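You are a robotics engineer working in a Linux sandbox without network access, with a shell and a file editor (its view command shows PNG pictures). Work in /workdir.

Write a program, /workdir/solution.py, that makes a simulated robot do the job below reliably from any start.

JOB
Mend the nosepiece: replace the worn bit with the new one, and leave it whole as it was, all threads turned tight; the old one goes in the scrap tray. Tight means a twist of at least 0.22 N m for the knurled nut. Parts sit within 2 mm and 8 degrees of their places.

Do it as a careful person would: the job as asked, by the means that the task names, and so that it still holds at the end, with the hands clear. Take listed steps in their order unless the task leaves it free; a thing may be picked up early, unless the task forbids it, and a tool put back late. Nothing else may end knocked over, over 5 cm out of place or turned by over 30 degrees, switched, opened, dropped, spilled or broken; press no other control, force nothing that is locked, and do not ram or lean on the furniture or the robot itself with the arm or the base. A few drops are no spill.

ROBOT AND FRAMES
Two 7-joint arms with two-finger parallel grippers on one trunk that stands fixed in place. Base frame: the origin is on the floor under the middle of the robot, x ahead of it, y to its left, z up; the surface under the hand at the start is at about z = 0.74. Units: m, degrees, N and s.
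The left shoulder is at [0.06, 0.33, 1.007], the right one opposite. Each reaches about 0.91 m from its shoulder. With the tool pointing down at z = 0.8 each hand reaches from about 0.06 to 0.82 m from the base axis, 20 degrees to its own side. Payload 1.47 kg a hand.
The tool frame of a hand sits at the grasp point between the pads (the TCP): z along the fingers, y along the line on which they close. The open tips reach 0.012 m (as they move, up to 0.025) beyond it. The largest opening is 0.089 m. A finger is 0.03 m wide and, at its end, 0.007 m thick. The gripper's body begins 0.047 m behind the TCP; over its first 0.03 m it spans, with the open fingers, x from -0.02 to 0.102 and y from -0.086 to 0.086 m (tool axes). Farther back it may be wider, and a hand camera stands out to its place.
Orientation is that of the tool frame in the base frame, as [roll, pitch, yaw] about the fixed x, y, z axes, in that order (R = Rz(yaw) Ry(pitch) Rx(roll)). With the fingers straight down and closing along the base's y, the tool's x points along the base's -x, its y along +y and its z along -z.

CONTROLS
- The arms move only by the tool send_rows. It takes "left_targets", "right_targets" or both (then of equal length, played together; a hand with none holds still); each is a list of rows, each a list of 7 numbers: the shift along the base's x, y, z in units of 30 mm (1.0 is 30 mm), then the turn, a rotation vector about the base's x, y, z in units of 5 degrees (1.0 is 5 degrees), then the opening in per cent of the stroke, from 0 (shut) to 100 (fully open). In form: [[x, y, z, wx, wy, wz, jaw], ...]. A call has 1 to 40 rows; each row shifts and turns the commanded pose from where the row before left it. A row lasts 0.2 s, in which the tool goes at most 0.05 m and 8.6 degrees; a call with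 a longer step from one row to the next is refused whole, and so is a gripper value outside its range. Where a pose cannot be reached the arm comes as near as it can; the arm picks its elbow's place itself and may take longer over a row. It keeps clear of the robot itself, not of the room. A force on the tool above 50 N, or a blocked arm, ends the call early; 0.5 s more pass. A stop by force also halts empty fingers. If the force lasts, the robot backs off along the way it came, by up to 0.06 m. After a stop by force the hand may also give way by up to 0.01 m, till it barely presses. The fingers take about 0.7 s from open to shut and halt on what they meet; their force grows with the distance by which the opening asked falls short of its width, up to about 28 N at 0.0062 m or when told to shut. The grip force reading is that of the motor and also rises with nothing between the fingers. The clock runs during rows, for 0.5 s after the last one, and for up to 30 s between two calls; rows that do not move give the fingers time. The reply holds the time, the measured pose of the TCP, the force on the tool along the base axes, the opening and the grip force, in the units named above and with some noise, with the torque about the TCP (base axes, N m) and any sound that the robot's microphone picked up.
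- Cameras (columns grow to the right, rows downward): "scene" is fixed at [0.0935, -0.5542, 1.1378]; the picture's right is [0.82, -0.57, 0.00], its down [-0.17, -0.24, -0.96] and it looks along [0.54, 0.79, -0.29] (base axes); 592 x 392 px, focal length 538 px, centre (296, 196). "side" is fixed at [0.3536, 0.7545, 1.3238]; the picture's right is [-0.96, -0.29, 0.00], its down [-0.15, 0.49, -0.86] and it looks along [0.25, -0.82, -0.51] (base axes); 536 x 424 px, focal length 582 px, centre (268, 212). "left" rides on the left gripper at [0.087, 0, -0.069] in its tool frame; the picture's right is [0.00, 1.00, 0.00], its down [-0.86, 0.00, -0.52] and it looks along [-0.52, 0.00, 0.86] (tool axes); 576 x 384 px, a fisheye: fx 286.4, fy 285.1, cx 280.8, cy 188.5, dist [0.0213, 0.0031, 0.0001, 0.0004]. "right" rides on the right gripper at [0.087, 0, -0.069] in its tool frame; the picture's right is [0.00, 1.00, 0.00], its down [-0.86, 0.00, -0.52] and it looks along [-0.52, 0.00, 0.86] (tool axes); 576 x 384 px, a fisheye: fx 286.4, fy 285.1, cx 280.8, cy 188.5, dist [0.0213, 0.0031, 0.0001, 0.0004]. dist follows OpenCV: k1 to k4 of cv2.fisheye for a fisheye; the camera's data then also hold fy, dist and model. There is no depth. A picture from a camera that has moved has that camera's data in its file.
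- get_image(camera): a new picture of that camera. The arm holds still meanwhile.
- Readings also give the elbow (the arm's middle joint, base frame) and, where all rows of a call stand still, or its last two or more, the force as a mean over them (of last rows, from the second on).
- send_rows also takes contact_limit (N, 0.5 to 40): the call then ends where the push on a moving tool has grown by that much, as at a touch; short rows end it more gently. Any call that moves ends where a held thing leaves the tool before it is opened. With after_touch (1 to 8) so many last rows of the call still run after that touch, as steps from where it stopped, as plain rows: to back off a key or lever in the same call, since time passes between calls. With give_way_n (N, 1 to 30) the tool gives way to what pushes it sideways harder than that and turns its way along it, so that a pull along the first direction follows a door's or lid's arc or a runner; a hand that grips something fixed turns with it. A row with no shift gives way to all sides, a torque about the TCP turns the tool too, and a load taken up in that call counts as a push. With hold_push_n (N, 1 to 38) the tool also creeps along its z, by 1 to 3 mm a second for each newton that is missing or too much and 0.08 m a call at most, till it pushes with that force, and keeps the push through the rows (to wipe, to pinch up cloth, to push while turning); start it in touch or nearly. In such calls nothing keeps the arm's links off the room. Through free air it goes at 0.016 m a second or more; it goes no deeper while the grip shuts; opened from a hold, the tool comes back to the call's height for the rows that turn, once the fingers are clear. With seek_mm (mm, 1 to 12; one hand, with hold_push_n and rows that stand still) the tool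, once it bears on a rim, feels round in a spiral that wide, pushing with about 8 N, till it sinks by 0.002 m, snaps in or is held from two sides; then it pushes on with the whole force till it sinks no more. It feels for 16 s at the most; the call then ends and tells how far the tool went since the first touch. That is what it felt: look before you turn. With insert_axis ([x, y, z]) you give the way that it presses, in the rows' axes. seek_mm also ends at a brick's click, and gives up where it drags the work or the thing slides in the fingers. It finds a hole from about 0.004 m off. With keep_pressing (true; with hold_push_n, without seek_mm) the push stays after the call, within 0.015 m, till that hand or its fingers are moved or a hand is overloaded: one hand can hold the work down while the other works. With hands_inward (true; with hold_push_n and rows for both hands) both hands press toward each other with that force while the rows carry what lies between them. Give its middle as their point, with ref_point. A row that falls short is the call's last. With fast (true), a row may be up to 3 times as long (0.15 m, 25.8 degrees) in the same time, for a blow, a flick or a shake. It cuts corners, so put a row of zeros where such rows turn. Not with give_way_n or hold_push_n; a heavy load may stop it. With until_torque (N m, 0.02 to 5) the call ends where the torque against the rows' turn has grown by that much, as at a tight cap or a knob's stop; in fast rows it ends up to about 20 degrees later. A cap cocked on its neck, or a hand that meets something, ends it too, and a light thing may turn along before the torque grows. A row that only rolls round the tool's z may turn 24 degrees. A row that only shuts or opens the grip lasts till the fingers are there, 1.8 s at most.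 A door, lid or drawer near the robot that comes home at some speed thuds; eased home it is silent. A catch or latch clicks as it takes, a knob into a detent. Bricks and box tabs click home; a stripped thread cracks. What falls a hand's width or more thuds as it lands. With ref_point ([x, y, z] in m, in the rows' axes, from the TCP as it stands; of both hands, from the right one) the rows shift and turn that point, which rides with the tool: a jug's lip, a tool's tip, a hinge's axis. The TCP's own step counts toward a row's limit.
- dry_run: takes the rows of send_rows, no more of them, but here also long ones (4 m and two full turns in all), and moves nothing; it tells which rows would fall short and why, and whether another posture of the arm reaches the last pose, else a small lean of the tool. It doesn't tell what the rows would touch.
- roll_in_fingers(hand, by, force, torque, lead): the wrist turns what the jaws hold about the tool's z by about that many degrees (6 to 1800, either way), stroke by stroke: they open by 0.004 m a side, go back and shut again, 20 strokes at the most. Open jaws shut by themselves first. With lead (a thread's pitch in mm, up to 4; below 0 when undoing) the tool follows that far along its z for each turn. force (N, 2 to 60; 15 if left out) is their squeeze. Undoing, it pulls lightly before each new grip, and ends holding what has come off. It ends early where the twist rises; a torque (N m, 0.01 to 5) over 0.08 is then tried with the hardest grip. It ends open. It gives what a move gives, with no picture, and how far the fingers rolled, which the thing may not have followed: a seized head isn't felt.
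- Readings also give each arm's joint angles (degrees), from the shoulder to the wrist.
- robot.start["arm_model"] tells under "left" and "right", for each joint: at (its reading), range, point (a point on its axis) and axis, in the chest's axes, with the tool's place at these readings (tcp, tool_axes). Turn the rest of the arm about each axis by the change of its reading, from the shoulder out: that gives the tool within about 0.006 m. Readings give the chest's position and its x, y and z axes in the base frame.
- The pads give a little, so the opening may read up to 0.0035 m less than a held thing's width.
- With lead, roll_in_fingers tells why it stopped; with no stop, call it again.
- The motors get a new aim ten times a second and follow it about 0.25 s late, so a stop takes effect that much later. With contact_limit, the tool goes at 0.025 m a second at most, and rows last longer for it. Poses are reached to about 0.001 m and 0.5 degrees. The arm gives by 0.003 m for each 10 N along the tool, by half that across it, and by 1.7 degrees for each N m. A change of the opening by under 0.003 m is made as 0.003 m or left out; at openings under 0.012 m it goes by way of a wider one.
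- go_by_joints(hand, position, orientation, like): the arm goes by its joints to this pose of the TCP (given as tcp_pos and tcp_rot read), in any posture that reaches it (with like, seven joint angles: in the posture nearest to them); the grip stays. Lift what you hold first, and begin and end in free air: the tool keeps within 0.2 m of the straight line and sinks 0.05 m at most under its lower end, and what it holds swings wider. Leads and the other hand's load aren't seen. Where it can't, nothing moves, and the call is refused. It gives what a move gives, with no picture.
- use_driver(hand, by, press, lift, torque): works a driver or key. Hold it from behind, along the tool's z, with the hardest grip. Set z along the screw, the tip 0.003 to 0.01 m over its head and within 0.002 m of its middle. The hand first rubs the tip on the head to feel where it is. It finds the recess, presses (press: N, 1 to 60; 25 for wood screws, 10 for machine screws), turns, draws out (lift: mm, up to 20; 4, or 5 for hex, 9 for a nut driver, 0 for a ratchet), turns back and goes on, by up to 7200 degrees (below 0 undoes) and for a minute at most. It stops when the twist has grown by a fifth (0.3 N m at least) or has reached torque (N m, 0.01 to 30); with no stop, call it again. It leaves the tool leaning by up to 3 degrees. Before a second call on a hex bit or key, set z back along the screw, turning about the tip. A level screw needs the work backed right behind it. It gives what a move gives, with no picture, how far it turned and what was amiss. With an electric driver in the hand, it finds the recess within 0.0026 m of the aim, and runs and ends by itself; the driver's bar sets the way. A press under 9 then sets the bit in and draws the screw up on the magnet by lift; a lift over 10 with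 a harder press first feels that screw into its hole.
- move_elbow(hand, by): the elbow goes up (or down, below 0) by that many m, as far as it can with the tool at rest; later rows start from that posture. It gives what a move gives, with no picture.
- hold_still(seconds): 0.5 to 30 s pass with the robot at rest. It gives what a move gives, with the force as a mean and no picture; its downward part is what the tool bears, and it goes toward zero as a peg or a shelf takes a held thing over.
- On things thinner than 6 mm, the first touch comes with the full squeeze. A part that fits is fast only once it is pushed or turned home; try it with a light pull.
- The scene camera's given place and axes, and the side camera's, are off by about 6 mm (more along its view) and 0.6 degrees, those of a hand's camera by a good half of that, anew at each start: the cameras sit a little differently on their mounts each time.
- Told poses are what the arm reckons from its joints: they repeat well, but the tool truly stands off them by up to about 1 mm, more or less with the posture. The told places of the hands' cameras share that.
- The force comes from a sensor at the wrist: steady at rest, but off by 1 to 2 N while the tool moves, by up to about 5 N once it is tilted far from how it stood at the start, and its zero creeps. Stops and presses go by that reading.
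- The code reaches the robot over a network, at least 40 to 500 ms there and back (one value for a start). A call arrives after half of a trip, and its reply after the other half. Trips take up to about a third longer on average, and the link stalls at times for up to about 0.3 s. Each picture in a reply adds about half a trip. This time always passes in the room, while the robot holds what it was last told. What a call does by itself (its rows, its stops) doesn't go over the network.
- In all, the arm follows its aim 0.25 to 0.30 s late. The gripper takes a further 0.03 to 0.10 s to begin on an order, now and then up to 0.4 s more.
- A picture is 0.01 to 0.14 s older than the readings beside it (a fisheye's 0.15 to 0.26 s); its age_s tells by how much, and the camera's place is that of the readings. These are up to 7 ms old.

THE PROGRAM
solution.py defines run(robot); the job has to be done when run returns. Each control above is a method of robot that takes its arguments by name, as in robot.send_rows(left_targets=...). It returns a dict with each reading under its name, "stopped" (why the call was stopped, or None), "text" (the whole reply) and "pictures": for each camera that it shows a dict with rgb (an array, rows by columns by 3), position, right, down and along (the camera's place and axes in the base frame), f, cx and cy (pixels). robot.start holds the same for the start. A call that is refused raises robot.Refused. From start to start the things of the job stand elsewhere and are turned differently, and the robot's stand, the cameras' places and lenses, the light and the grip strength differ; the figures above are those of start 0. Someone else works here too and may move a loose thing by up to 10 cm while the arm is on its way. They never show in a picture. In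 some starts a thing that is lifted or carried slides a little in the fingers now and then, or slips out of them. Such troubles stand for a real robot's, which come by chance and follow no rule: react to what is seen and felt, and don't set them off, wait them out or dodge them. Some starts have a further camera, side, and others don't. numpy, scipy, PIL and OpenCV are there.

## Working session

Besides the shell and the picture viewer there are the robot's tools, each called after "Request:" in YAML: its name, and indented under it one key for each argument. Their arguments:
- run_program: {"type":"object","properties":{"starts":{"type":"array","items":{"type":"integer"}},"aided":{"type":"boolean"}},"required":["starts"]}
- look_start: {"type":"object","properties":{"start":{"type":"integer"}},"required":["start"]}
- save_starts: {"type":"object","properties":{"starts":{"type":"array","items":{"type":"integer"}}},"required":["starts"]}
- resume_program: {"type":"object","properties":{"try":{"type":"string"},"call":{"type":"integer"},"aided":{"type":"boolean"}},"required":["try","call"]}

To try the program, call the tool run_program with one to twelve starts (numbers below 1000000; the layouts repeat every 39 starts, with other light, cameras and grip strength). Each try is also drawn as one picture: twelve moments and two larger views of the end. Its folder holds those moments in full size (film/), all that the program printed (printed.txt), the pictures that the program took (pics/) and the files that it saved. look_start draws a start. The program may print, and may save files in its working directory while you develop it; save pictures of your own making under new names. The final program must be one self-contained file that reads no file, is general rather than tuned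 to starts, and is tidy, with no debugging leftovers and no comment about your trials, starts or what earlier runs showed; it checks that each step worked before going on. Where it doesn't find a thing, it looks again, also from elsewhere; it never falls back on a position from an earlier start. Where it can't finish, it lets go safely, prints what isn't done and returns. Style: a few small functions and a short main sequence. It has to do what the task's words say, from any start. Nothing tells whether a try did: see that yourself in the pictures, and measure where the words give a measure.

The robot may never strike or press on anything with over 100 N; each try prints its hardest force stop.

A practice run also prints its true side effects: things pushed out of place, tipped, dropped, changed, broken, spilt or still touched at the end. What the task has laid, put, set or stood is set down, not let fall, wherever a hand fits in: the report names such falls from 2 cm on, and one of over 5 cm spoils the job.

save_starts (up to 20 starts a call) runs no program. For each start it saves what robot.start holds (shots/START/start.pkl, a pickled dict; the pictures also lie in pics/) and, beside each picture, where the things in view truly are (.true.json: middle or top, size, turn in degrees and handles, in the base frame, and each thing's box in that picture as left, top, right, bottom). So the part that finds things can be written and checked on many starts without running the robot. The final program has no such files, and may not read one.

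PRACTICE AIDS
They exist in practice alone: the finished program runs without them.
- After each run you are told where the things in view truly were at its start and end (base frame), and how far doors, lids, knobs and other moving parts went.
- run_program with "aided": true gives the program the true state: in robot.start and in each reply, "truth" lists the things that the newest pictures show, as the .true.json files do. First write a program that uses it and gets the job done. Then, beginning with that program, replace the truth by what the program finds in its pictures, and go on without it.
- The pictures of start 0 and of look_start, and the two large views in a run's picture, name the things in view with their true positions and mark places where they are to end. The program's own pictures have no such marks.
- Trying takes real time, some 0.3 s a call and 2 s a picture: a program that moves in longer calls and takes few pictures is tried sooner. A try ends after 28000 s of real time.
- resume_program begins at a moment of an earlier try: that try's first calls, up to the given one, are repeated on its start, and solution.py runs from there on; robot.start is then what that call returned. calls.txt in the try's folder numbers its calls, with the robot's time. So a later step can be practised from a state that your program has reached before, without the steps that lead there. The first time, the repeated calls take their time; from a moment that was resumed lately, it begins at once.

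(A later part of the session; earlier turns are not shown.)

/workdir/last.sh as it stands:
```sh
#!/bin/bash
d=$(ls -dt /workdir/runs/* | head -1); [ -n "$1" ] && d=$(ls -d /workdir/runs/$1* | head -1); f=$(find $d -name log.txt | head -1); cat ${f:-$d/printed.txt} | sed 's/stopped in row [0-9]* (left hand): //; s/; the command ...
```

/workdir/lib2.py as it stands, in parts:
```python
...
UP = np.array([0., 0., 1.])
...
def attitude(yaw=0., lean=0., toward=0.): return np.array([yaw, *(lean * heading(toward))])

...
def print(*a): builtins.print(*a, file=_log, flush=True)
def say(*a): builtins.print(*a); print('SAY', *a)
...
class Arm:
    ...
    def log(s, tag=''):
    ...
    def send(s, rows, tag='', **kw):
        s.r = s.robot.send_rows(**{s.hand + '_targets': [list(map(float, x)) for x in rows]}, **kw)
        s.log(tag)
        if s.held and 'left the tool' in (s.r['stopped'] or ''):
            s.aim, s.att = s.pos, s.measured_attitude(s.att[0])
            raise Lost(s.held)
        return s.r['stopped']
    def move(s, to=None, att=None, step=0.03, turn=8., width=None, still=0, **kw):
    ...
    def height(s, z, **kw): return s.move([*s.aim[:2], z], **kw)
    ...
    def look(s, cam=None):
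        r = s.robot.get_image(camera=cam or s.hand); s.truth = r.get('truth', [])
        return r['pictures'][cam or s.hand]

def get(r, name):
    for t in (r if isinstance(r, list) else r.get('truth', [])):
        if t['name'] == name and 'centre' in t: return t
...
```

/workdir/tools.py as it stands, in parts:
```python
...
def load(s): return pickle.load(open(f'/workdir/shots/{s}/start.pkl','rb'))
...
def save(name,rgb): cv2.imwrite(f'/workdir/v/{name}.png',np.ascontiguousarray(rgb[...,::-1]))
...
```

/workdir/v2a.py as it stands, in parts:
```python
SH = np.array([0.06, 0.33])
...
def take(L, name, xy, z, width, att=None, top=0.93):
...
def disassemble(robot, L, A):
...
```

View /workdir/v/a.png

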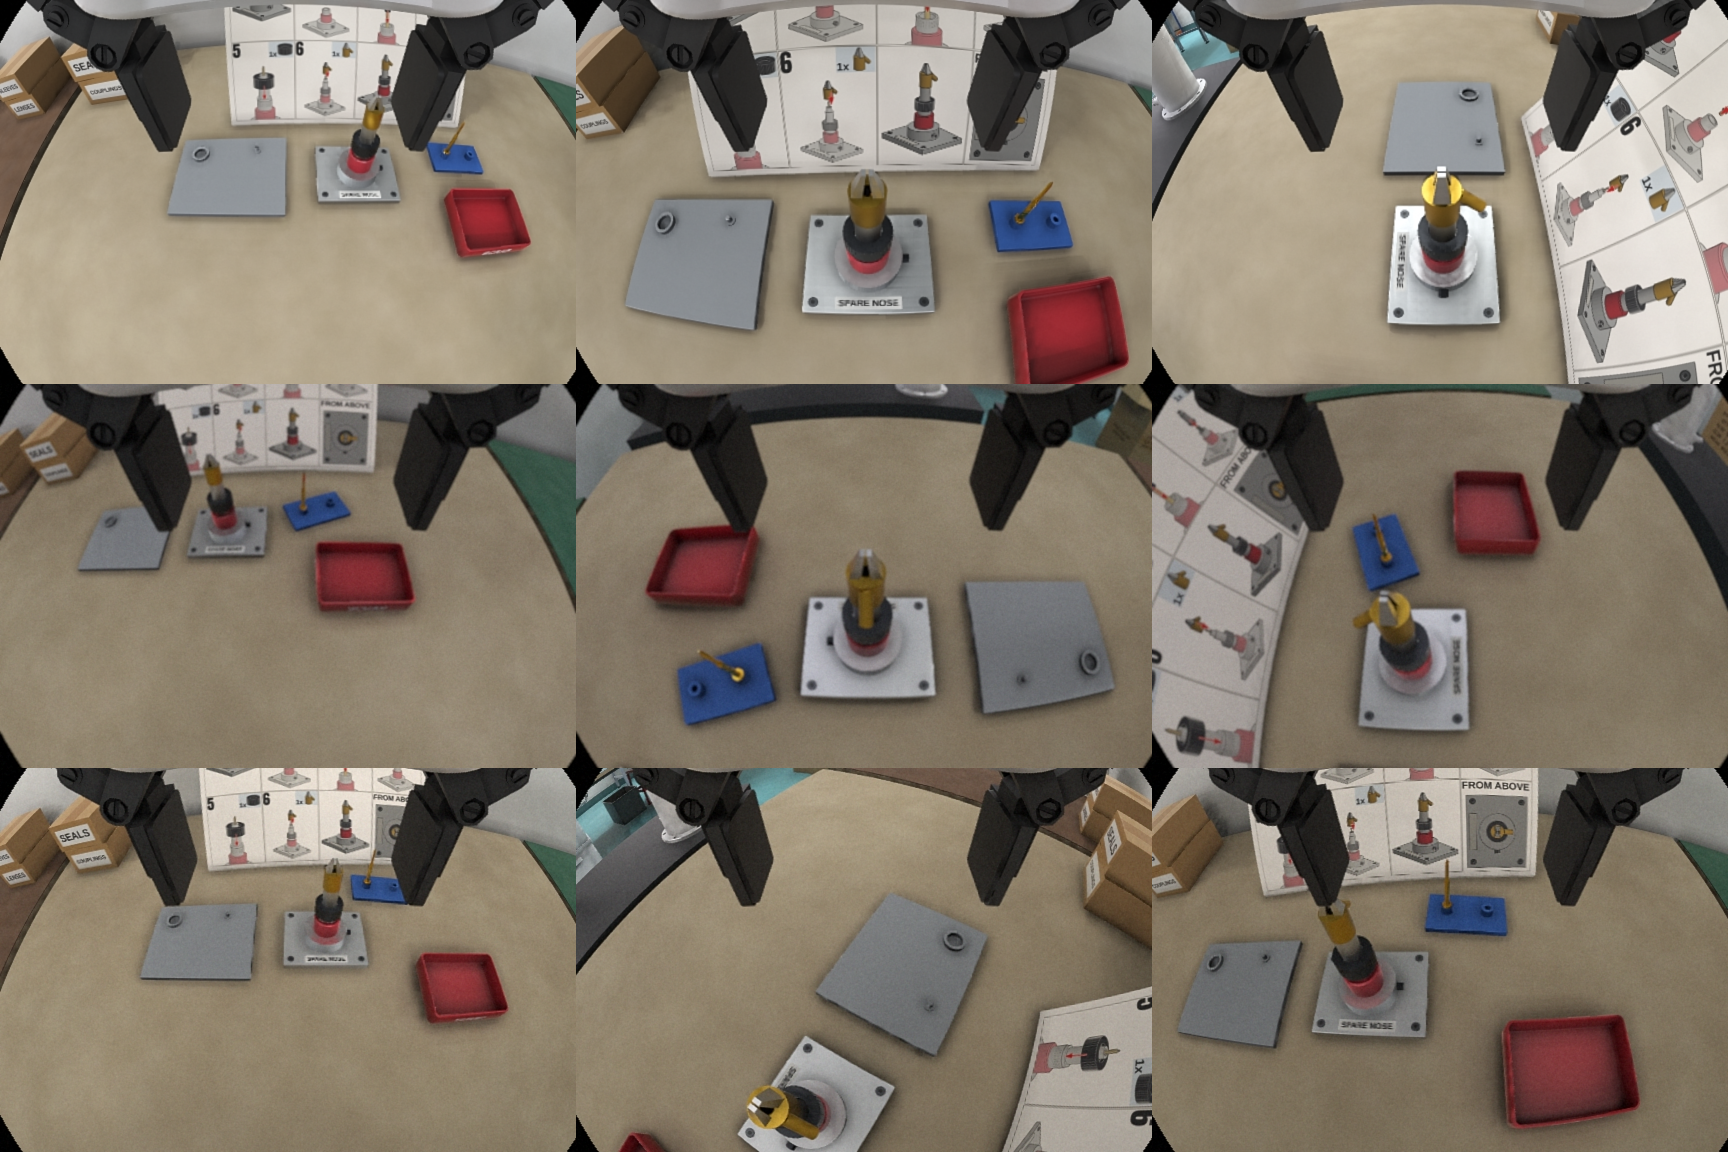

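```bash
cd /workdir; cat > vis1.py <<'EOF'
import numpy as np, cv2
from scipy.optimize import least_squares
from scipy.spatial.transform import Rotation as Rot
BOLTS = np.array([[0.04, 0.05], [0.04, -0.05], [-0.04, -0.05], [-0.04, 0.05]])
def turned(xy, deg):
    c, s = np.cos(np.radians(deg)), np.sin(np.radians(deg))
    return np.asarray(xy) @ np.array([[c, s], [-s, c]])
def project(pic, points, mount):
    axes = np.array([pic['right'], pic['down'], pic['along']])
    p = ((points - pic['position']) @ axes.T - mount[:3]) @ Rot.from_rotvec(mount[3:]).as_matrix()
    r = np.hypot(p[..., 0], p[..., 1]) + 1e-9
    a = np.arctan2(r, p[..., 2])
    s = a * np.polyval([*pic['dist'][::-1], 1], a * a) / r
    return np.stack([pic['cx'] + pic['f'] * s * p[..., 0], pic['cy'] + pic['fy'] * s * p[..., 1]], -1)
def grid(centre, half, res, z):
    x, y = np.meshgrid(*[c + np.arange(-round(h / res), round(h / res) + 1) * res for c, h in zip(centre, np.broadcast_to(half, 2))], indexing='ij')
    return np.stack([x, y, np.full_like(x, z)], -1)
def sample(image, uv, fill=0):
    return cv2.remap(image, uv.astype(np.float32), None, cv2.INTER_LINEAR, borderValue=(fill,) * 3)
def blur(a, s): return cv2.GaussianBlur(a, (0, 0), s)
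def dark_spots(top, res):
    """How much darker each place is than the darkest side of a ring round it."""
    g = np.log(top.mean(2) + 8)
    soft = blur(g, 0.001 / res); r = 0.007 / res
    ring = [cv2.warpAffine(soft, np.float32([[1, 0, r * np.cos(a)], [0, 1, r * np.sin(a)]]), g.shape[::-1]) for a in np.arange(12) * np.pi / 6]
    return np.sort(ring, 0)[2] - blur(g, 0.002 / res)
def spot_fixture(pic, mount, centre, half, z):
    res = 0.001
    P = grid(centre, half, res, z)
    rgb = pic['rgb'].astype(np.float32)
    spots = cv2.dilate(np.clip(dark_spots(sample(rgb, project(pic, P, mount)), res), 0, 0.25), np.ones((3, 3)))
    body = blur(sample(rgb, project(pic, P + [0, 0, 0.035], mount)), 4)
    red = np.clip(np.log((body[..., 0] + 8) / (body[..., 1] + 8)) - 0.2, 0, 0.3)
    best = (-1,)
    for yaw in range(-45, 46, 2):
        s = sum(np.roll(spots, -np.round(b / res).astype(int), (0, 1)) for b in turned(BOLTS, yaw)) + red
        i = np.unravel_index(blur(s, 1).argmax(), s.shape)
        best = max(best, (s[i], *P[i][:2], yaw))
    return best
def bolt_pixels(pic, mount, pose):
    out = []
    for k, b in enumerate(turned(BOLTS, pose[3]) + pose[:2]):
        P = grid(b, 0.016, 0.00025, pose[2]); uv = project(pic, P, mount)
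        top = sample(pic['rgb'].astype(np.float32), uv)
        s = dark_spots(top, 0.00025)[40:-40, 40:-40]
        i = np.add(np.unravel_index(s.argmax(), s.shape), 40)
        if s.max() < 0.15: continue
        g = top.mean(2); c = P[tuple(i)]
        for _ in range(3):
            d = np.linalg.norm(P - c, axis=-1)
            plate = np.median(g[(d > 0.006) & (d < 0.0075)]); dark = np.median(g[d < 0.0035])
            w = np.clip((plate - g) / (plate - dark) * 2 - 0.5, 0, 1) * (d < 0.006)
            c = (P * w[..., None]).sum((0, 1)) / w.sum()
        out.append((pic, k, project(pic, c, mount)))
    return out
def adjust(marks, pose, zsig=0.003, z=None):
    z = pose[2] if z is None else z
    def misfit(v):
        B = np.c_[turned(BOLTS, v[9]) + v[6:8], np.full(4, v[8])]
        e = [project(pic, B[k], v[:6]) - uv for pic, k, uv in marks]
        return np.r_[np.ravel(e) / 0.4, v[:3] / 0.003, v[3:6] / 0.006, (v[8] - z) / zsig]
    r = least_squares(misfit, np.r_[np.zeros(6), pose], loss='soft_l1', x_scale=[1e-3] * 9 + [0.3])
    return r.x[:6], r.x[6:], r.fun[:2 * len(marks)].reshape(-1, 2) * 0.4
EOF
cat > t1.py <<'EOF'
from vis1 import *
import pickle, glob, time
np.set_printoptions(suppress=True, precision=2, linewidth=200)
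for f in sorted(glob.glob('runs/020_start*/data.pkl')):
    D=pickle.load(open(f,'rb')); S=D['shots']; A=D['A']; m=np.zeros(6)
    t=time.time(); b=spot_fixture(S[0]['pic'],m,(0.62,0.1),(0.24,0.4),0.752)
    print(f, 'over', np.array([b[0],*(np.array(b[1:3])-A)*1000,b[3]]), round(time.time()-t,2))
    for ks,zs in (((1,2,3),0.0003),((1,2,3,4),0.0003),((1,2,3,4,5,6,0),0.0003),((1,2,3,4,5,6,0),0.003)):
        marks=[]
        for k in ks:
            c=spot_fixture(S[k]['pic'],m,b[1:3],0.09,0.752)
            marks+=bolt_pixels(S[k]['pic'],m,np.array([c[1],c[2],0.752,c[3]]))
        mt,pose,e=adjust(marks,np.array([b[1],b[2],0.752,b[3]]),zs)
        print('   ',len(marks),'mount',mt[:3]*1000,np.degrees(mt[3:]),'A',(pose[:2]-A)*1000,'z',round(pose[2]*1000,1),'yaw',round(pose[3],2),'rms',np.sqrt((e**2).mean()).round(2), np.abs(e).max().round(2))
EOF
python t1.py
```

```text
runs/020_start1/data.pkl over [ 1.25 -6.    5.    1.  ] 0.31
    12 mount [-1.98  3.52  0.22] [-0.11 -0.04  0.02] A [0.2  0.72] z 752.0 yaw 0.27 rms 0.21 0.62
    15 mount [-1.92  3.42  0.23] [-0.13 -0.05  0.01] A [0.17 0.7 ] z 752.0 yaw 0.27 rms 0.2 0.63
    24 mount [-0.94  4.02  0.4 ] [ 0.   -0.3   0.15] A [0.18 0.61] z 752.0 yaw 0.05 rms 11.41 68.27
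    24 mount [-0.94  3.7   0.93] [ 0.   -0.3   0.15] A [0.18 0.61] z 751.4 yaw 0.05 rms 11.41 68.27
runs/020_start10/data.pkl over [ 1.3 -2.  -1.   1. ] 0.19
    12 mount [-0.97  1.72  1.78] [-0.02  0.05  0.05] A [ 0.42 -1.35] z 752.0 yaw 0.05 rms 0.27 1.17
    15 mount [-0.9   2.02  1.67] [0.04 0.03 0.18] A [ 0.33 -1.38] z 752.0 yaw -0.07 rms 0.26 1.17
    24 mount [-0.4   1.58  1.84] [-0.05 -0.07  0.1 ] A [ 0.33 -1.41] z 752.0 yaw -0.02 rms 11.8 69.52
    24 mount [-0.4   1.74  1.57] [-0.05 -0.07  0.1 ] A [ 0.33 -1.41] z 752.3 yaw -0.02 rms 11.8 69.52
runs/020_start14/data.pkl over [ 1.27 -5.    2.    1.  ] 0.17
    12 mount [-0.72  2.1   0.87] [-0.11  0.04  0.03] A [-0.38  0.11] z 752.0 yaw 0.1 rms 0.26 0.84
    15 mount [-0.98  1.76  0.88] [-0.18  0.13 -0.21] A [-0.26  0.11] z 752.0 yaw 0.32 rms 0.28 0.89
    24 mount [-1.04  2.18  0.89] [-0.1   0.08  0.04] A [-0.29 -0.01] z 752.0 yaw 0.07 rms 11.38 67.34
    24 mount [-1.04  2.07  1.07] [-0.1   0.08  0.04] A [-0.29 -0.01] z 751.8 yaw 0.07 rms 11.38 67.34
runs/020_start15/data.pkl over [ 1.22 -3.    0.   -1.  ] 0.16
    12 mount [ 0.72  1.04 -3.3 ] [0.06 0.08 0.03] A [-0.15 -0.2 ] z 752.0 yaw -0.11 rms 0.24 1.11
    15 mount [ 0.8   0.94 -3.27] [0.04 0.04 0.12] A [-0.13 -0.15] z 752.0 yaw -0.21 rms 0.23 1.12
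    26 mount [ 1.14  1.17 -3.14] [ 0.09 -0.01  0.  ] A [-0.16 -0.17] z 752.0 yaw -0.15 rms 0.57 3.51
    26 mount [ 1.16  0.36 -1.74] [ 0.09 -0.01 -0.  ] A [-0.16 -0.17] z 750.3 yaw -0.14 rms 0.57 3.5
runs/020_start16/data.pkl over [ 1.24 -3.    2.    1.  ] 0.19
    12 mount [-0.49  1.24 -4.31] [ 0.01 -0.02  0.  ] A [0.61 0.55] z 752.0 yaw 0.17 rms 0.18 0.72
    15 mount [-0.61  1.36 -4.43] [ 0.04  0.03 -0.06] A [0.58 0.5 ] z 752.0 yaw 0.23 rms 0.18 0.75
    26 mount [-0.01  1.5  -4.45] [ 0.08 -0.14  0.1 ] A [0.64 0.51] z 752.0 yaw 0.0 rms 0.42 2.63
    26 mount [ 0.01  0.45 -2.63] [ 0.09 -0.14  0.09] A [0.64 0.51] z 749.8 yaw 0.0 rms 0.42 2.63
runs/020_start17/data.pkl over [ 1.08 -3.    2.    1.  ] 0.16
    12 mount [-0.97  0.79 -9.53] [0.06 0.07 0.06] A [0.64 0.14] z 752.0 yaw 0.3 rms 0.45 1.09
    15 mount [-0.92  0.73 -9.54] [ 0.03 -0.02  0.46] A [0.57 0.24] z 752.0 yaw -0.15 rms 0.41 1.07
    26 mount [-1.49  1.14 -9.51] [0.09 0.16 0.21] A [0.5  0.21] z 752.0 yaw 0.16 rms 0.67 3.91
    26 mount [-1.43 -0.58 -6.46] [0.11 0.15 0.2 ] A [0.5  0.21] z 748.4 yaw 0.17 rms 0.67 3.9
runs/020_start18/data.pkl over [ 1.3 -2.   0.   1. ] 0.18
    12 mount [-0.29 -1.34 -2.77] [-0.04 -0.01  0.01] A [-0.5  -1.12] z 752.0 yaw 0.23 rms 0.12 0.3
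    15 mount [-0.3  -1.68 -2.56] [-0.11 -0.01 -0.03] A [-0.39 -1.07] z 752.0 yaw 0.23 rms 0.17 0.46
    25 mount [ 0.02 -2.14 -2.6 ] [-0.2  -0.13  0.17] A [-0.43 -1.08] z 752.0 yaw 0.02 rms 0.15 0.39
    25 mount [ 0.03 -2.38 -2.19] [-0.2  -0.13  0.17] A [-0.43 -1.08] z 751.5 yaw 0.02 rms 0.15 0.4
runs/020_start4/data.pkl over [ 1.16  2.   -4.    1.  ] 0.27
    12 mount [ 2.69 -0.76 -2.56] [0.09 0.24 0.08] A [ 1.45 -0.09] z 752.0 yaw -0.12 rms 0.21 0.38
    16 mount [ 2.54 -0.67 -2.73] [0.1  0.27 0.07] A [ 1.45 -0.1 ] z 752.0 yaw -0.06 rms 1.16 6.37
    26 mount [ 2.49  1.16 -3.44] [0.43 0.29 0.08] A [1.49 0.02] z 752.0 yaw -0.11 rms 17.82 90.67
    26 mount [ 2.5   0.2  -1.75] [0.45 0.29 0.07] A [1.5  0.03] z 750.0 yaw -0.11 rms 17.81 90.62
```

```bash
cd /workdir; cat > data2.py <<'EOF'
import pickle
def lean_for(xy):
    d = np.array(xy) - SH
    return float(np.clip((np.linalg.norm(d) - 0.68) * 330, 0, 35)), np.degrees(np.arctan2(d[1], d[0]))
def run(robot):
    np.set_printoptions(suppress=True)
    L = Arm(robot, 'left'); Rr = Arm(robot, 'right'); out = []
    A = np.array(get(robot.start, 'guide tube')['centre'][:2]); B = np.array(get(robot.start, 'new bit')['centre'][:2])
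    rng = np.random.default_rng(int(B[0] * 1000) + int(abs(B[1]) * 1e6))
    def ring(tag, xy):
        lean, az = lean_for(xy); pics = []; T = {}
        L.move([*xy, 0.95], attitude(L.att[0], lean, az), width=0.089)
        for yaw in ((240, 120, 0) if L.att[0] > 100 else (0, 120, 240)):
            L.move(att=attitude(yaw, lean, az), turn=23, still=1); pics.append(L.look())
            T.update({t['name']: t for t in L.truth if 'centre' in t})
        out.append(dict(tag=tag, xy=np.array(xy), pics=pics, truth=T))
        pickle.dump(dict(A=A, rings=out), open('data.pkl', 'wb'))
    Rr.move([0.30, -0.45, 1.10])
    L.move([A[0] - 0.05, A[1] + 0.03, 0.98], attitude(0))
    try:
        ring('cal', A); ring('holder', B); L.move([*A, 0.95], attitude(0))
        P = disassemble(robot, L, A)
        ring('parked', A + [-0.01, 0.19]); L.move(att=attitude(0), turn=23)
        for name, w in (('return spring', 0.012), ('guide tube', 0.019), ('knurled nut', 0.036), ('jaw head', 0.022)):
            p = P[name][1]
            take(L, name, p[:2], p[2], w); L.height(0.935); L.held = None
            a, b = (A, p[:2]) if rng.random() < 0.5 else (p[:2], A)
            L.move([*a, 0.935]); n = int(np.linalg.norm(b - a) / 0.03); k = rng.integers(1, n)
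            L.send([[*((b - a) / n / 0.03), 0, 0, 0, 0, 0 if i < k else (w + 0.012) / 0.089 * 100] for i in range(n)]); L.aim = L.pos; L.jaw = 60
            L.height(0.95); L.look(); t = get(L.truth, name)
            say('dropped', name, 'out' if a is A else 'back', k, n, t and (np.round((np.array(t['centre']) - [*A, 0.74]) * 1000), t['tilt']))
        ring('fallen', A + [-0.01, 0.19]); ring('fallen', A + [-0.02, 0.06])
    except (Lost, Trouble) as e:
        say('GIVE UP', repr(e)); L.held = None; L.height(0.95); ring('fallen', A + [-0.01, 0.19]); ring('fallen', A + [-0.02, 0.06])
EOF
cat lib2.py v2a.py data2.py > solution.py
```

```text
(no output)
```

Request:
run_program:
  starts: [1,3,5,10,14,15,17,18]
  aided: true

```text
start 1: the program crashed; ended at 228 s after 142 calls; force stops 0; side effects: none; picture: runs/021_start1/film.png
truly, at the start (base frame, m): new bit middle [0.671, -0.155, 0.789], turned -91.0 degrees; guide tube middle [0.633, 0.005, 0.835], turned -90.0 degrees; knurled nut middle [0.633, 0.005, 0.814], turned -90.0 degrees; jaw head middle [0.641, 0.005, 0.872], turned -90.0 degrees; scrap tray top [0.543, -0.195, 0.744], turned -90.0 degrees; scrap tray middle [0.543, -0.195, 0.754], turned -90.0 degrees; kitting board middle [0.633, 0.195, 0.748], turned -90.0 degrees; kitting board middle [0.67, -0.18, 0.749], turned -91.0 degrees
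truly, at the end (base frame, m): new bit middle [0.671, -0.155, 0.789], turned -91.0 degrees; return spring middle [0.671, 0.139, 0.759], turned -100.0 degrees; guide tube middle [0.662, 0.155, 0.759], turned 149.0 degrees; knurled nut middle [0.603, 0.182, 0.757], turned -130.0 degrees; jaw head middle [0.582, 0.159, 0.769], turned -90.0 degrees; worn bit middle [0.633, 0.005, 0.837], turned -90.0 degrees; scrap tray top [0.543, -0.195, 0.744], turned -90.0 degrees; kitting board middle [0.633, 0.195, 0.748], turned -90.0 degrees; leaflet middle [0.839, -0.003, 0.873], turned -89.0 degrees; kitting board middle [0.67, -0.18, 0.749], turned -91.0 degrees; scrap tray middle [0.543, -0.195, 0.754], turned -90.0 degrees
dropped return spring back 1 6 (array([ 21., 142.,  19.]), 0)
dropped guide tube back 4 6 (array([ -3., 154.,  19.]), 95)
dropped knurled nut back 5 8 (array([-40., 172.,  27.]), 130)
MOVED jaw head [0.5883 0.1367] [0.583, 0.159, 0.769] -50.0 0
GIVE UP Trouble('bad grip jaw head')
Traceback (most recent call last):
  File "solution.py", line 287, in run
    take(L, name, p[:2], p[2], w); L.height(0.935); L.held = None
    ~~~~^^^^^^^^^^^^^^^^^^^^^^^^^
  File "solution.py", line 112, in take
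    if abs(L.opening - width) > 0.003: raise Trouble('bad grip ' + name)
                                       ^^^^^^^^^^^^^^^^^^^^^^^^^^^^^^^^^
<run_path>.Trouble: bad grip jaw head

During handling of the above exception, another exception occurred:

Traceback (most recent call last):
  File "solution.py", line 295, in run
    say('GIVE UP', repr(e)); L.held = None; L.height(0.95); ring('fallen', A + [-0.01, 0.19]); ring('fallen', A + [-0.02, 0.06])
                                            ~~~~~~~~^^^^^^
  File "solution.py", line 78, in height
    def height(s, z, **kw): return s.move([*s.aim[:2], z], **kw)
                                   ~~~~~~^^^^^^^^^^^^^^^^^^^^^^^
  File "solution.py", line 72, in move
    raise Trouble(stop)
<run_path>.Trouble: stopped in row 3 (left hand): the held thing left the tool; the commanded pose is now the measured one

start 3: the program ran to its end; ended at 268 s after 160 calls; force stops 0; side effects: nose nut was dropped, not set down; nose guide was dropped, not set down; nose jaws was dropped, not set down; picture: runs/021_start3/film.png
truly, at the start (base frame, m): new bit middle [0.757, 0.037, 0.789], turned -80.0 degrees; guide tube middle [0.633, 0.055, 0.835], turned -90.0 degrees; knurled nut middle [0.633, 0.055, 0.814], turned -90.0 degrees; jaw head middle [0.641, 0.055, 0.872], turned -90.0 degrees; scrap tray top [0.543, -0.145, 0.744], turned -90.0 degrees; scrap tray middle [0.543, -0.145, 0.754], turned -90.0 degrees
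truly, at the end (base frame, m): new bit middle [0.757, 0.037, 0.789], turned -80.0 degrees; return spring middle [0.658, 0.236, 0.754], turned 1.0 degrees; guide tube middle [0.641, 0.206, 0.759], turned -74.0 degrees; knurled nut middle [0.589, 0.297, 0.757], turned -78.0 degrees; jaw head middle [0.544, 0.188, 0.759], turned -89.0 degrees; worn bit middle [0.633, 0.055, 0.837], turned -87.0 degrees; scrap tray top [0.543, -0.145, 0.744], turned -90.0 degrees; kitting board middle [0.633, 0.245, 0.748], turned -90.0 degrees; kitting board middle [0.761, 0.013, 0.749], turned -80.0 degrees; leaflet middle [0.917, 0.072, 0.873], turned -91.0 degrees; scrap tray middle [0.543, -0.145, 0.754], turned -90.0 degrees
dropped return spring back 1 6 (array([ 25., 181.,  14.]), 90)
dropped guide tube out 4 6 (array([  8., 151.,  19.]), 95)
dropped knurled nut out 7 8 (array([-44., 242.,  17.]), 0)
MOVED jaw head [0.5888 0.1869] [0.589, 0.187, 0.769] -90.0 0
dropped jaw head out 2 4 (array([-89., 133.,  19.]), 119)

start 5: the program ran to its end; ended at 256 s after 160 calls; force stops 0; side effects: nose nut was dropped, not set down; nose jaws was dropped, not set down; nose guide was dropped, not set down; picture: runs/021_start5/film.png
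truly, at the start (base frame, m): new bit middle [0.691, -0.021, 0.789], turned -91.0 degrees; guide tube middle [0.683, 0.105, 0.835], turned -90.0 degrees; knurled nut middle [0.683, 0.105, 0.814], turned -90.0 degrees; jaw head middle [0.691, 0.105, 0.872], turned -90.0 degrees; scrap tray top [0.593, -0.095, 0.744], turned -90.0 degrees; scrap tray middle [0.593, -0.095, 0.754], turned -90.0 degrees; kitting board middle [0.691, -0.046, 0.749], turned -91.0 degrees
truly, at the end (base frame, m): new bit middle [0.691, -0.021, 0.789], turned -91.0 degrees; return spring middle [0.705, 0.249, 0.759], turned -91.0 degrees; guide tube middle [0.667, 0.182, 0.751], turned 82.0 degrees; knurled nut middle [0.699, 0.273, 0.757], turned -26.0 degrees; jaw head middle [0.555, 0.209, 0.749], turned -6.0 degrees; worn bit middle [0.683, 0.105, 0.837], turned -90.0 degrees; scrap tray top [0.593, -0.095, 0.744], turned -90.0 degrees; kitting board middle [0.683, 0.295, 0.748], turned -90.0 degrees; leaflet middle [0.893, 0.207, 0.873], turned -84.0 degrees; kitting board middle [0.691, -0.046, 0.749], turned -91.0 degrees; scrap tray middle [0.593, -0.095, 0.754], turned -90.0 degrees
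dropped return spring back 1 6 (array([ 22., 144.,  19.]), 0)
dropped guide tube back 2 6 (array([-16.,  77.,  11.]), 95)
dropped knurled nut back 3 8 (array([ 16., 168.,  17.]), 180)
MOVED jaw head [0.6387 0.2369] [0.64, 0.233, 0.769] -82.0 0
dropped jaw head out 3 4 (array([-128.,  104.,    9.]), 90)

start 10: the program ran to its end; ended at 228 s after 122 calls; force stops 0; side effects: none; picture: runs/021_start10/film.png
truly, at the start (base frame, m): new bit middle [0.72, 0.086, 0.789], turned -68.0 degrees; guide tube middle [0.683, 0.205, 0.835], turned -90.0 degrees; knurled nut middle [0.683, 0.205, 0.814], turned -90.0 degrees; jaw head middle [0.691, 0.205, 0.872], turned -90.0 degrees; scrap tray top [0.593, 0.005, 0.744], turned -90.0 degrees; scrap tray middle [0.593, 0.005, 0.754], turned -90.0 degrees
truly, at the end (base frame, m): new bit middle [0.72, 0.086, 0.789], turned -68.0 degrees; return spring middle [0.68, 0.454, 0.759], turned -89.0 degrees; guide tube middle [0.638, 0.394, 0.775], turned -89.0 degrees; knurled nut middle [0.638, 0.454, 0.757], turned -88.0 degrees; jaw head middle [0.646, 0.337, 0.769], turned -90.0 degrees; worn bit middle [0.683, 0.205, 0.837], turned -90.0 degrees; scrap tray top [0.593, 0.005, 0.744], turned -90.0 degrees; kitting board middle [0.683, 0.395, 0.748], turned -90.0 degrees; kitting board middle [0.729, 0.063, 0.749], turned -68.0 degrees; leaflet middle [0.937, 0.154, 0.873], turned -90.0 degrees; scrap tray middle [0.593, 0.005, 0.754], turned -90.0 degrees
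GIVE UP Trouble('bad grip return spring')

start 14: the program ran to its end; ended at 226 s after 159 calls; force stops 0; side effects: nose guide was dropped, not set down; nose nut was dropped, not set down; nose jaws was dropped, not set down; picture: runs/021_start14/film.png
truly, at the start (base frame, m): new bit middle [0.657, -0.139, 0.789], turned -81.0 degrees; guide tube middle [0.633, 0.005, 0.835], turned -90.0 degrees; knurled nut middle [0.633, 0.005, 0.814], turned -90.0 degrees; jaw head middle [0.641, 0.005, 0.872], turned -90.0 degrees; scrap tray top [0.543, -0.195, 0.744], turned -90.0 degrees; kitting board middle [0.633, 0.195, 0.748], turned -90.0 degrees; scrap tray middle [0.543, -0.195, 0.754], turned -90.0 degrees; kitting board middle [0.661, -0.163, 0.749], turned -81.0 degrees
truly, at the end (base frame, m): new bit middle [0.657, -0.139, 0.789], turned -81.0 degrees; return spring middle [0.652, 0.123, 0.759], turned -92.0 degrees; guide tube middle [0.684, 0.092, 0.751], turned 88.0 degrees; knurled nut middle [0.559, 0.098, 0.758], turned -52.0 degrees; jaw head middle [0.595, 0.122, 0.769], turned -91.0 degrees; worn bit middle [0.633, 0.005, 0.837], turned -90.0 degrees; scrap tray top [0.543, -0.195, 0.744], turned -90.0 degrees; kitting board middle [0.633, 0.195, 0.748], turned -90.0 degrees; leaflet middle [0.842, 0.021, 0.873], turned -86.0 degrees; kitting board middle [0.661, -0.163, 0.749], turned -81.0 degrees; scrap tray middle [0.543, -0.195, 0.754], turned -90.0 degrees
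dropped return spring back 2 6 (array([ 19., 118.,  19.]), 0)
dropped guide tube back 4 6 (array([33., 39., 21.]), 95)
dropped knurled nut out 1 8 (array([-74.,  93.,  18.]), 90)
dropped jaw head out 3 4 (array([-38., 117.,  29.]), 0)

start 15: the program ran to its end; ended at 260 s after 158 calls; force stops 1, the hardest at 50 N; side effects: none; picture: runs/021_start15/film.png
truly, at the start (base frame, m): new bit middle [0.677, -0.106, 0.789], turned -100.0 degrees; guide tube middle [0.633, 0.055, 0.835], turned -90.0 degrees; knurled nut middle [0.633, 0.055, 0.814], turned -90.0 degrees; jaw head middle [0.641, 0.055, 0.872], turned -90.0 degrees; scrap tray top [0.543, -0.145, 0.744], turned -90.0 degrees; scrap tray middle [0.543, -0.145, 0.754], turned -90.0 degrees; kitting board middle [0.673, -0.13, 0.749], turned -100.0 degrees
truly, at the end (base frame, m): new bit middle [0.677, -0.106, 0.789], turned -100.0 degrees; return spring middle [0.656, 0.099, 0.756], turned -146.0 degrees; guide tube middle [0.596, 0.223, 0.775], turned -115.0 degrees; knurled nut middle [0.613, 0.162, 0.757], turned -92.0 degrees; jaw head middle [0.597, 0.187, 0.769], turned -90.0 degrees; worn bit middle [0.633, 0.055, 0.837], turned -90.0 degrees; scrap tray top [0.543, -0.145, 0.744], turned -90.0 degrees; kitting board middle [0.633, 0.245, 0.748], turned -90.0 degrees; leaflet middle [0.852, -0.015, 0.873], turned -97.0 degrees; kitting board middle [0.673, -0.13, 0.749], turned -100.0 degrees; scrap tray middle [0.543, -0.145, 0.754], turned -90.0 degrees
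LOST knurled nut 113.4 [0.6329 0.0553 0.8888] ([0.633, 0.055, 0.818], 0)
dropped return spring back 4 6 (array([23., 44., 16.]), 90)
dropped guide tube out 5 6 (array([-37., 168.,  35.]), 0)
dropped knurled nut back 4 8 (array([-20., 107.,  17.]), 0)
GIVE UP Trouble('stopped in row 5 (left hand): the force on the tool passed its limit at 50 N (the readings are from after the stop); the commanded pose is now the measured one')

start 17: the program ran to its end; ended at 262 s after 168 calls; force stops 0; side effects: nose guide was dropped, not set down; nose jaws was dropped, not set down; nose nut was dropped, not set down; picture: runs/021_start17/film.png
truly, at the start (base frame, m): new bit middle [0.653, -0.102, 0.789], turned -76.0 degrees; guide tube middle [0.633, 0.055, 0.835], turned -90.0 degrees; knurled nut middle [0.633, 0.055, 0.814], turned -90.0 degrees; jaw head middle [0.641, 0.055, 0.872], turned -90.0 degrees; scrap tray top [0.543, -0.145, 0.744], turned -90.0 degrees; scrap tray middle [0.543, -0.145, 0.754], turned -90.0 degrees
truly, at the end (base frame, m): new bit middle [0.653, -0.102, 0.789], turned -76.0 degrees; return spring middle [0.659, 0.239, 0.759], turned -66.0 degrees; guide tube middle [0.628, 0.232, 0.759], turned -25.0 degrees; knurled nut middle [0.57, 0.174, 0.757], turned -174.0 degrees; jaw head middle [0.534, 0.091, 0.749], turned -151.0 degrees; worn bit middle [0.633, 0.055, 0.837], turned -90.0 degrees; scrap tray top [0.543, -0.145, 0.744], turned -90.0 degrees; kitting board middle [0.633, 0.245, 0.748], turned -90.0 degrees; leaflet middle [0.84, 0.154, 0.873], turned -86.0 degrees; kitting board middle [0.659, -0.126, 0.749], turned -76.0 degrees; scrap tray middle [0.543, -0.145, 0.754], turned -90.0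 degrees
spring came along 0 [0.633, 0.055, 0.851]
SPRING after twist 0 [0.633, 0.055, 0.849]
dropped return spring out 5 6 (array([ 26., 184.,  19.]), 0)
dropped guide tube out 4 6 (array([ -9., 179.,  19.]), 95)
dropped knurled nut back 7 8 (array([-62., 121.,  17.]), 180)
MOVED jaw head [0.5881 0.1869] [0.594, 0.199, 0.769] -104.0 0
dropped jaw head back 1 4 (array([-99.,  36.,   9.]), 90)

start 18: the program ran to its end; ended at 178 s after 123 calls; force stops 0; side effects: none; picture: runs/021_start18/film.png
truly, at the start (base frame, m): new bit middle [0.746, -0.026, 0.789], turned -94.0 degrees; guide tube middle [0.633, 0.055, 0.835], turned -90.0 degrees; knurled nut middle [0.633, 0.055, 0.814], turned -90.0 degrees; jaw head middle [0.641, 0.055, 0.872], turned -90.0 degrees; scrap tray top [0.543, -0.145, 0.744], turned -90.0 degrees; scrap tray middle [0.543, -0.145, 0.754], turned -90.0 degrees; kitting board middle [0.633, 0.245, 0.748], turned -90.0 degrees
truly, at the end (base frame, m): new bit middle [0.746, -0.026, 0.789], turned -94.0 degrees; return spring middle [0.681, 0.259, 0.754], turned -59.0 degrees; guide tube middle [0.589, 0.245, 0.775], turned -90.0 degrees; knurled nut middle [0.589, 0.303, 0.757], turned -75.0 degrees; jaw head middle [0.596, 0.187, 0.769], turned -90.0 degrees; worn bit middle [0.633, 0.055, 0.837], turned -90.0 degrees; scrap tray top [0.543, -0.145, 0.744], turned -90.0 degrees; kitting board middle [0.633, 0.245, 0.748], turned -90.0 degrees; kitting board middle [0.744, -0.051, 0.749], turned -94.0 degrees; leaflet middle [0.905, 0.059, 0.873], turned -86.0 degrees; scrap tray middle [0.543, -0.145, 0.754], turned -90.0 degrees
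GIVE UP Lost('return spring')
```

```bash
cd /workdir; ./last.sh 021_start18 | grep -B9 -A1 "GIVE UP" | cut -c1-330; ./last.sh 021_start10 | grep -B7 "GIVE UP" | cut -c1-330;  ./last.sh 021_start15 | grep -B5 "GIVE UP" | cut -c1-250; python - <<'EOF'
from tools import *
ims=[]
for s,k in ((3,2),(5,3),(17,3)):
    D=pickle.load(open(f'runs/021_start{s}/data.pkl','rb'))
    ims+=[p['rgb'][::-1,::-1] for p in D['rings'][k]['pics']]
save('a',grid(ims,3))
EOF
```

```text
151.5  [0.6234, 0.245, 0.9505] [119.9  -0.1  -0.2] F [0.3, 0.0, -0.1] Tz 0.02 op 0.0888 0.0  
153.6  [0.6227, 0.2449, 0.9503] [240.   -0.1   0.1] F [0.6, -0.1, -0.3] Tz 0.02 op 0.0888 0.0  
156.4  [0.6233, 0.2451, 0.9504] [-0.5 -0.1  0. ] F [0.3, -0.2, -0.1] Tz 0.02 op 0.0888 0.0  
157.4 above return spring [0.6627, 0.2483, 0.9504] [-0.3 -0.1 -0.1] F [0.3, -0.1, 0.4] Tz 0.01 op 0.0276 0.0  
159.1  [0.6627, 0.2487, 0.815] [-0.3 -0.1 -0.1] F [0.2, -0.4, 0.2] Tz 0.02 op 0.0276 0.0  
161.1  [0.6629, 0.2482, 0.7845] [-0.3 -0.1 -0.1] F [0.2, -0.2, -0.2] Tz 0.02 op 0.0276 0.1  
162.4 grip [0.663, 0.2482, 0.7847] [-0.3 -0.1 -0.1] F [0.3, 0.0, -0.2] Tz 0.03 op 0.012 27.5  
162.4 held [0.663, 0.2482, 0.7847] [-0.3 -0.1 -0.1] F [0.3, 0.0, -0.2] Tz 0.03 op 0.012 27.5 return spring: [ -1   0 -26] tilt 1 yaw -90.0 
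164.2  [0.6625, 0.2484, 0.9228] [-0.2 -0.1 -0.1] F [0.5, 0.0, -0.1] Tz 0.02 op 0.0 22.7 return spring: [  19   11 -169] tilt 90 yaw -59.0 ['the held thing left the tool']
SAY GIVE UP Lost('return spring')
165.2  [0.6632, 0.2484, 0.9508] [-0.3 -0.  -0.1] F [0.3, -0.5, 0.1] Tz 0.01 op 0.0 22.6  
193.6  [0.6723, 0.3948, 0.9502] [240.1   0.    0.2] F [0.0, -0.3, -0.2] Tz -0.01 op 0.0889 0.2  
197.2  [0.6728, 0.395, 0.9504] [-0.1 -0.1  0.1] F [0.3, -0.2, 0.1] Tz -0.01 op 0.0889 0.0  
199.3 above return spring [0.7132, 0.4004, 0.9502] [ 0.1 -0.1 -0. ] F [0.2, -0.2, 0.0] Tz -0.01 op 0.0277 0.1  
202.0  [0.7128, 0.3988, 0.8148] [ 0.1 -0.1 -0. ] F [0.4, -0.2, 0.2] Tz 0.0 op 0.0277 0.0  
204.3  [0.7138, 0.3995, 0.7847] [ 0.1 -0.1 -0. ] F [0.1, -0.2, -0.1] Tz -0.01 op 0.0277 0.2  
206.4 grip [0.7134, 0.3985, 0.785] [ 0.1 -0.1 -0. ] F [0.4, -0.3, 0.0] Tz 0.0 op 0.0 22.7  
206.4 held [0.7134, 0.3985, 0.785] [ 0.1 -0.1 -0. ] F [0.4, -0.3, 0.0] Tz 0.0 op 0.0 22.7 return spring: [-33  55 -26] tilt 0 yaw -89.0 
SAY GIVE UP Trouble('bad grip return spring')
233.8  [0.6342, 0.0552, 0.9355] [ 0.2  0.1 -0.1] F [0.8, -0.1, -0.3] Tz 0.02 op 0.0484 0.0  ['heard: thud']
235.4  [0.6338, 0.0548, 0.9495] [ 0.1  0.1 -0.2] F [0.5, -0.1, -0.5] Tz 0.02 op 0.0532 0.0  
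SAY dropped knurled nut back 4 8 (array([-20., 107.,  17.]), 0)
237.7 above jaw head [0.5876, 0.1868, 0.9485] [ 0.1  0.2 -0.3] F [0.0, -0.1, -0.3] Tz 0.04 op 0.0381 0.0  
240.1  [0.5883, 0.1874, 0.8184] [ 0.1  0.  -0.1] F [0.0, 0.0, 0.2] Tz 0.04 op 0.0384 0.1  ['stops so far: 1, the hardest at 50 N', 'the force on the tool passed its limit at 50 N (the readings are from after the stop)']
SAY GIVE UP Trouble('the force on the tool passed its limit at 50 N (the readings are from after the stop)')
```

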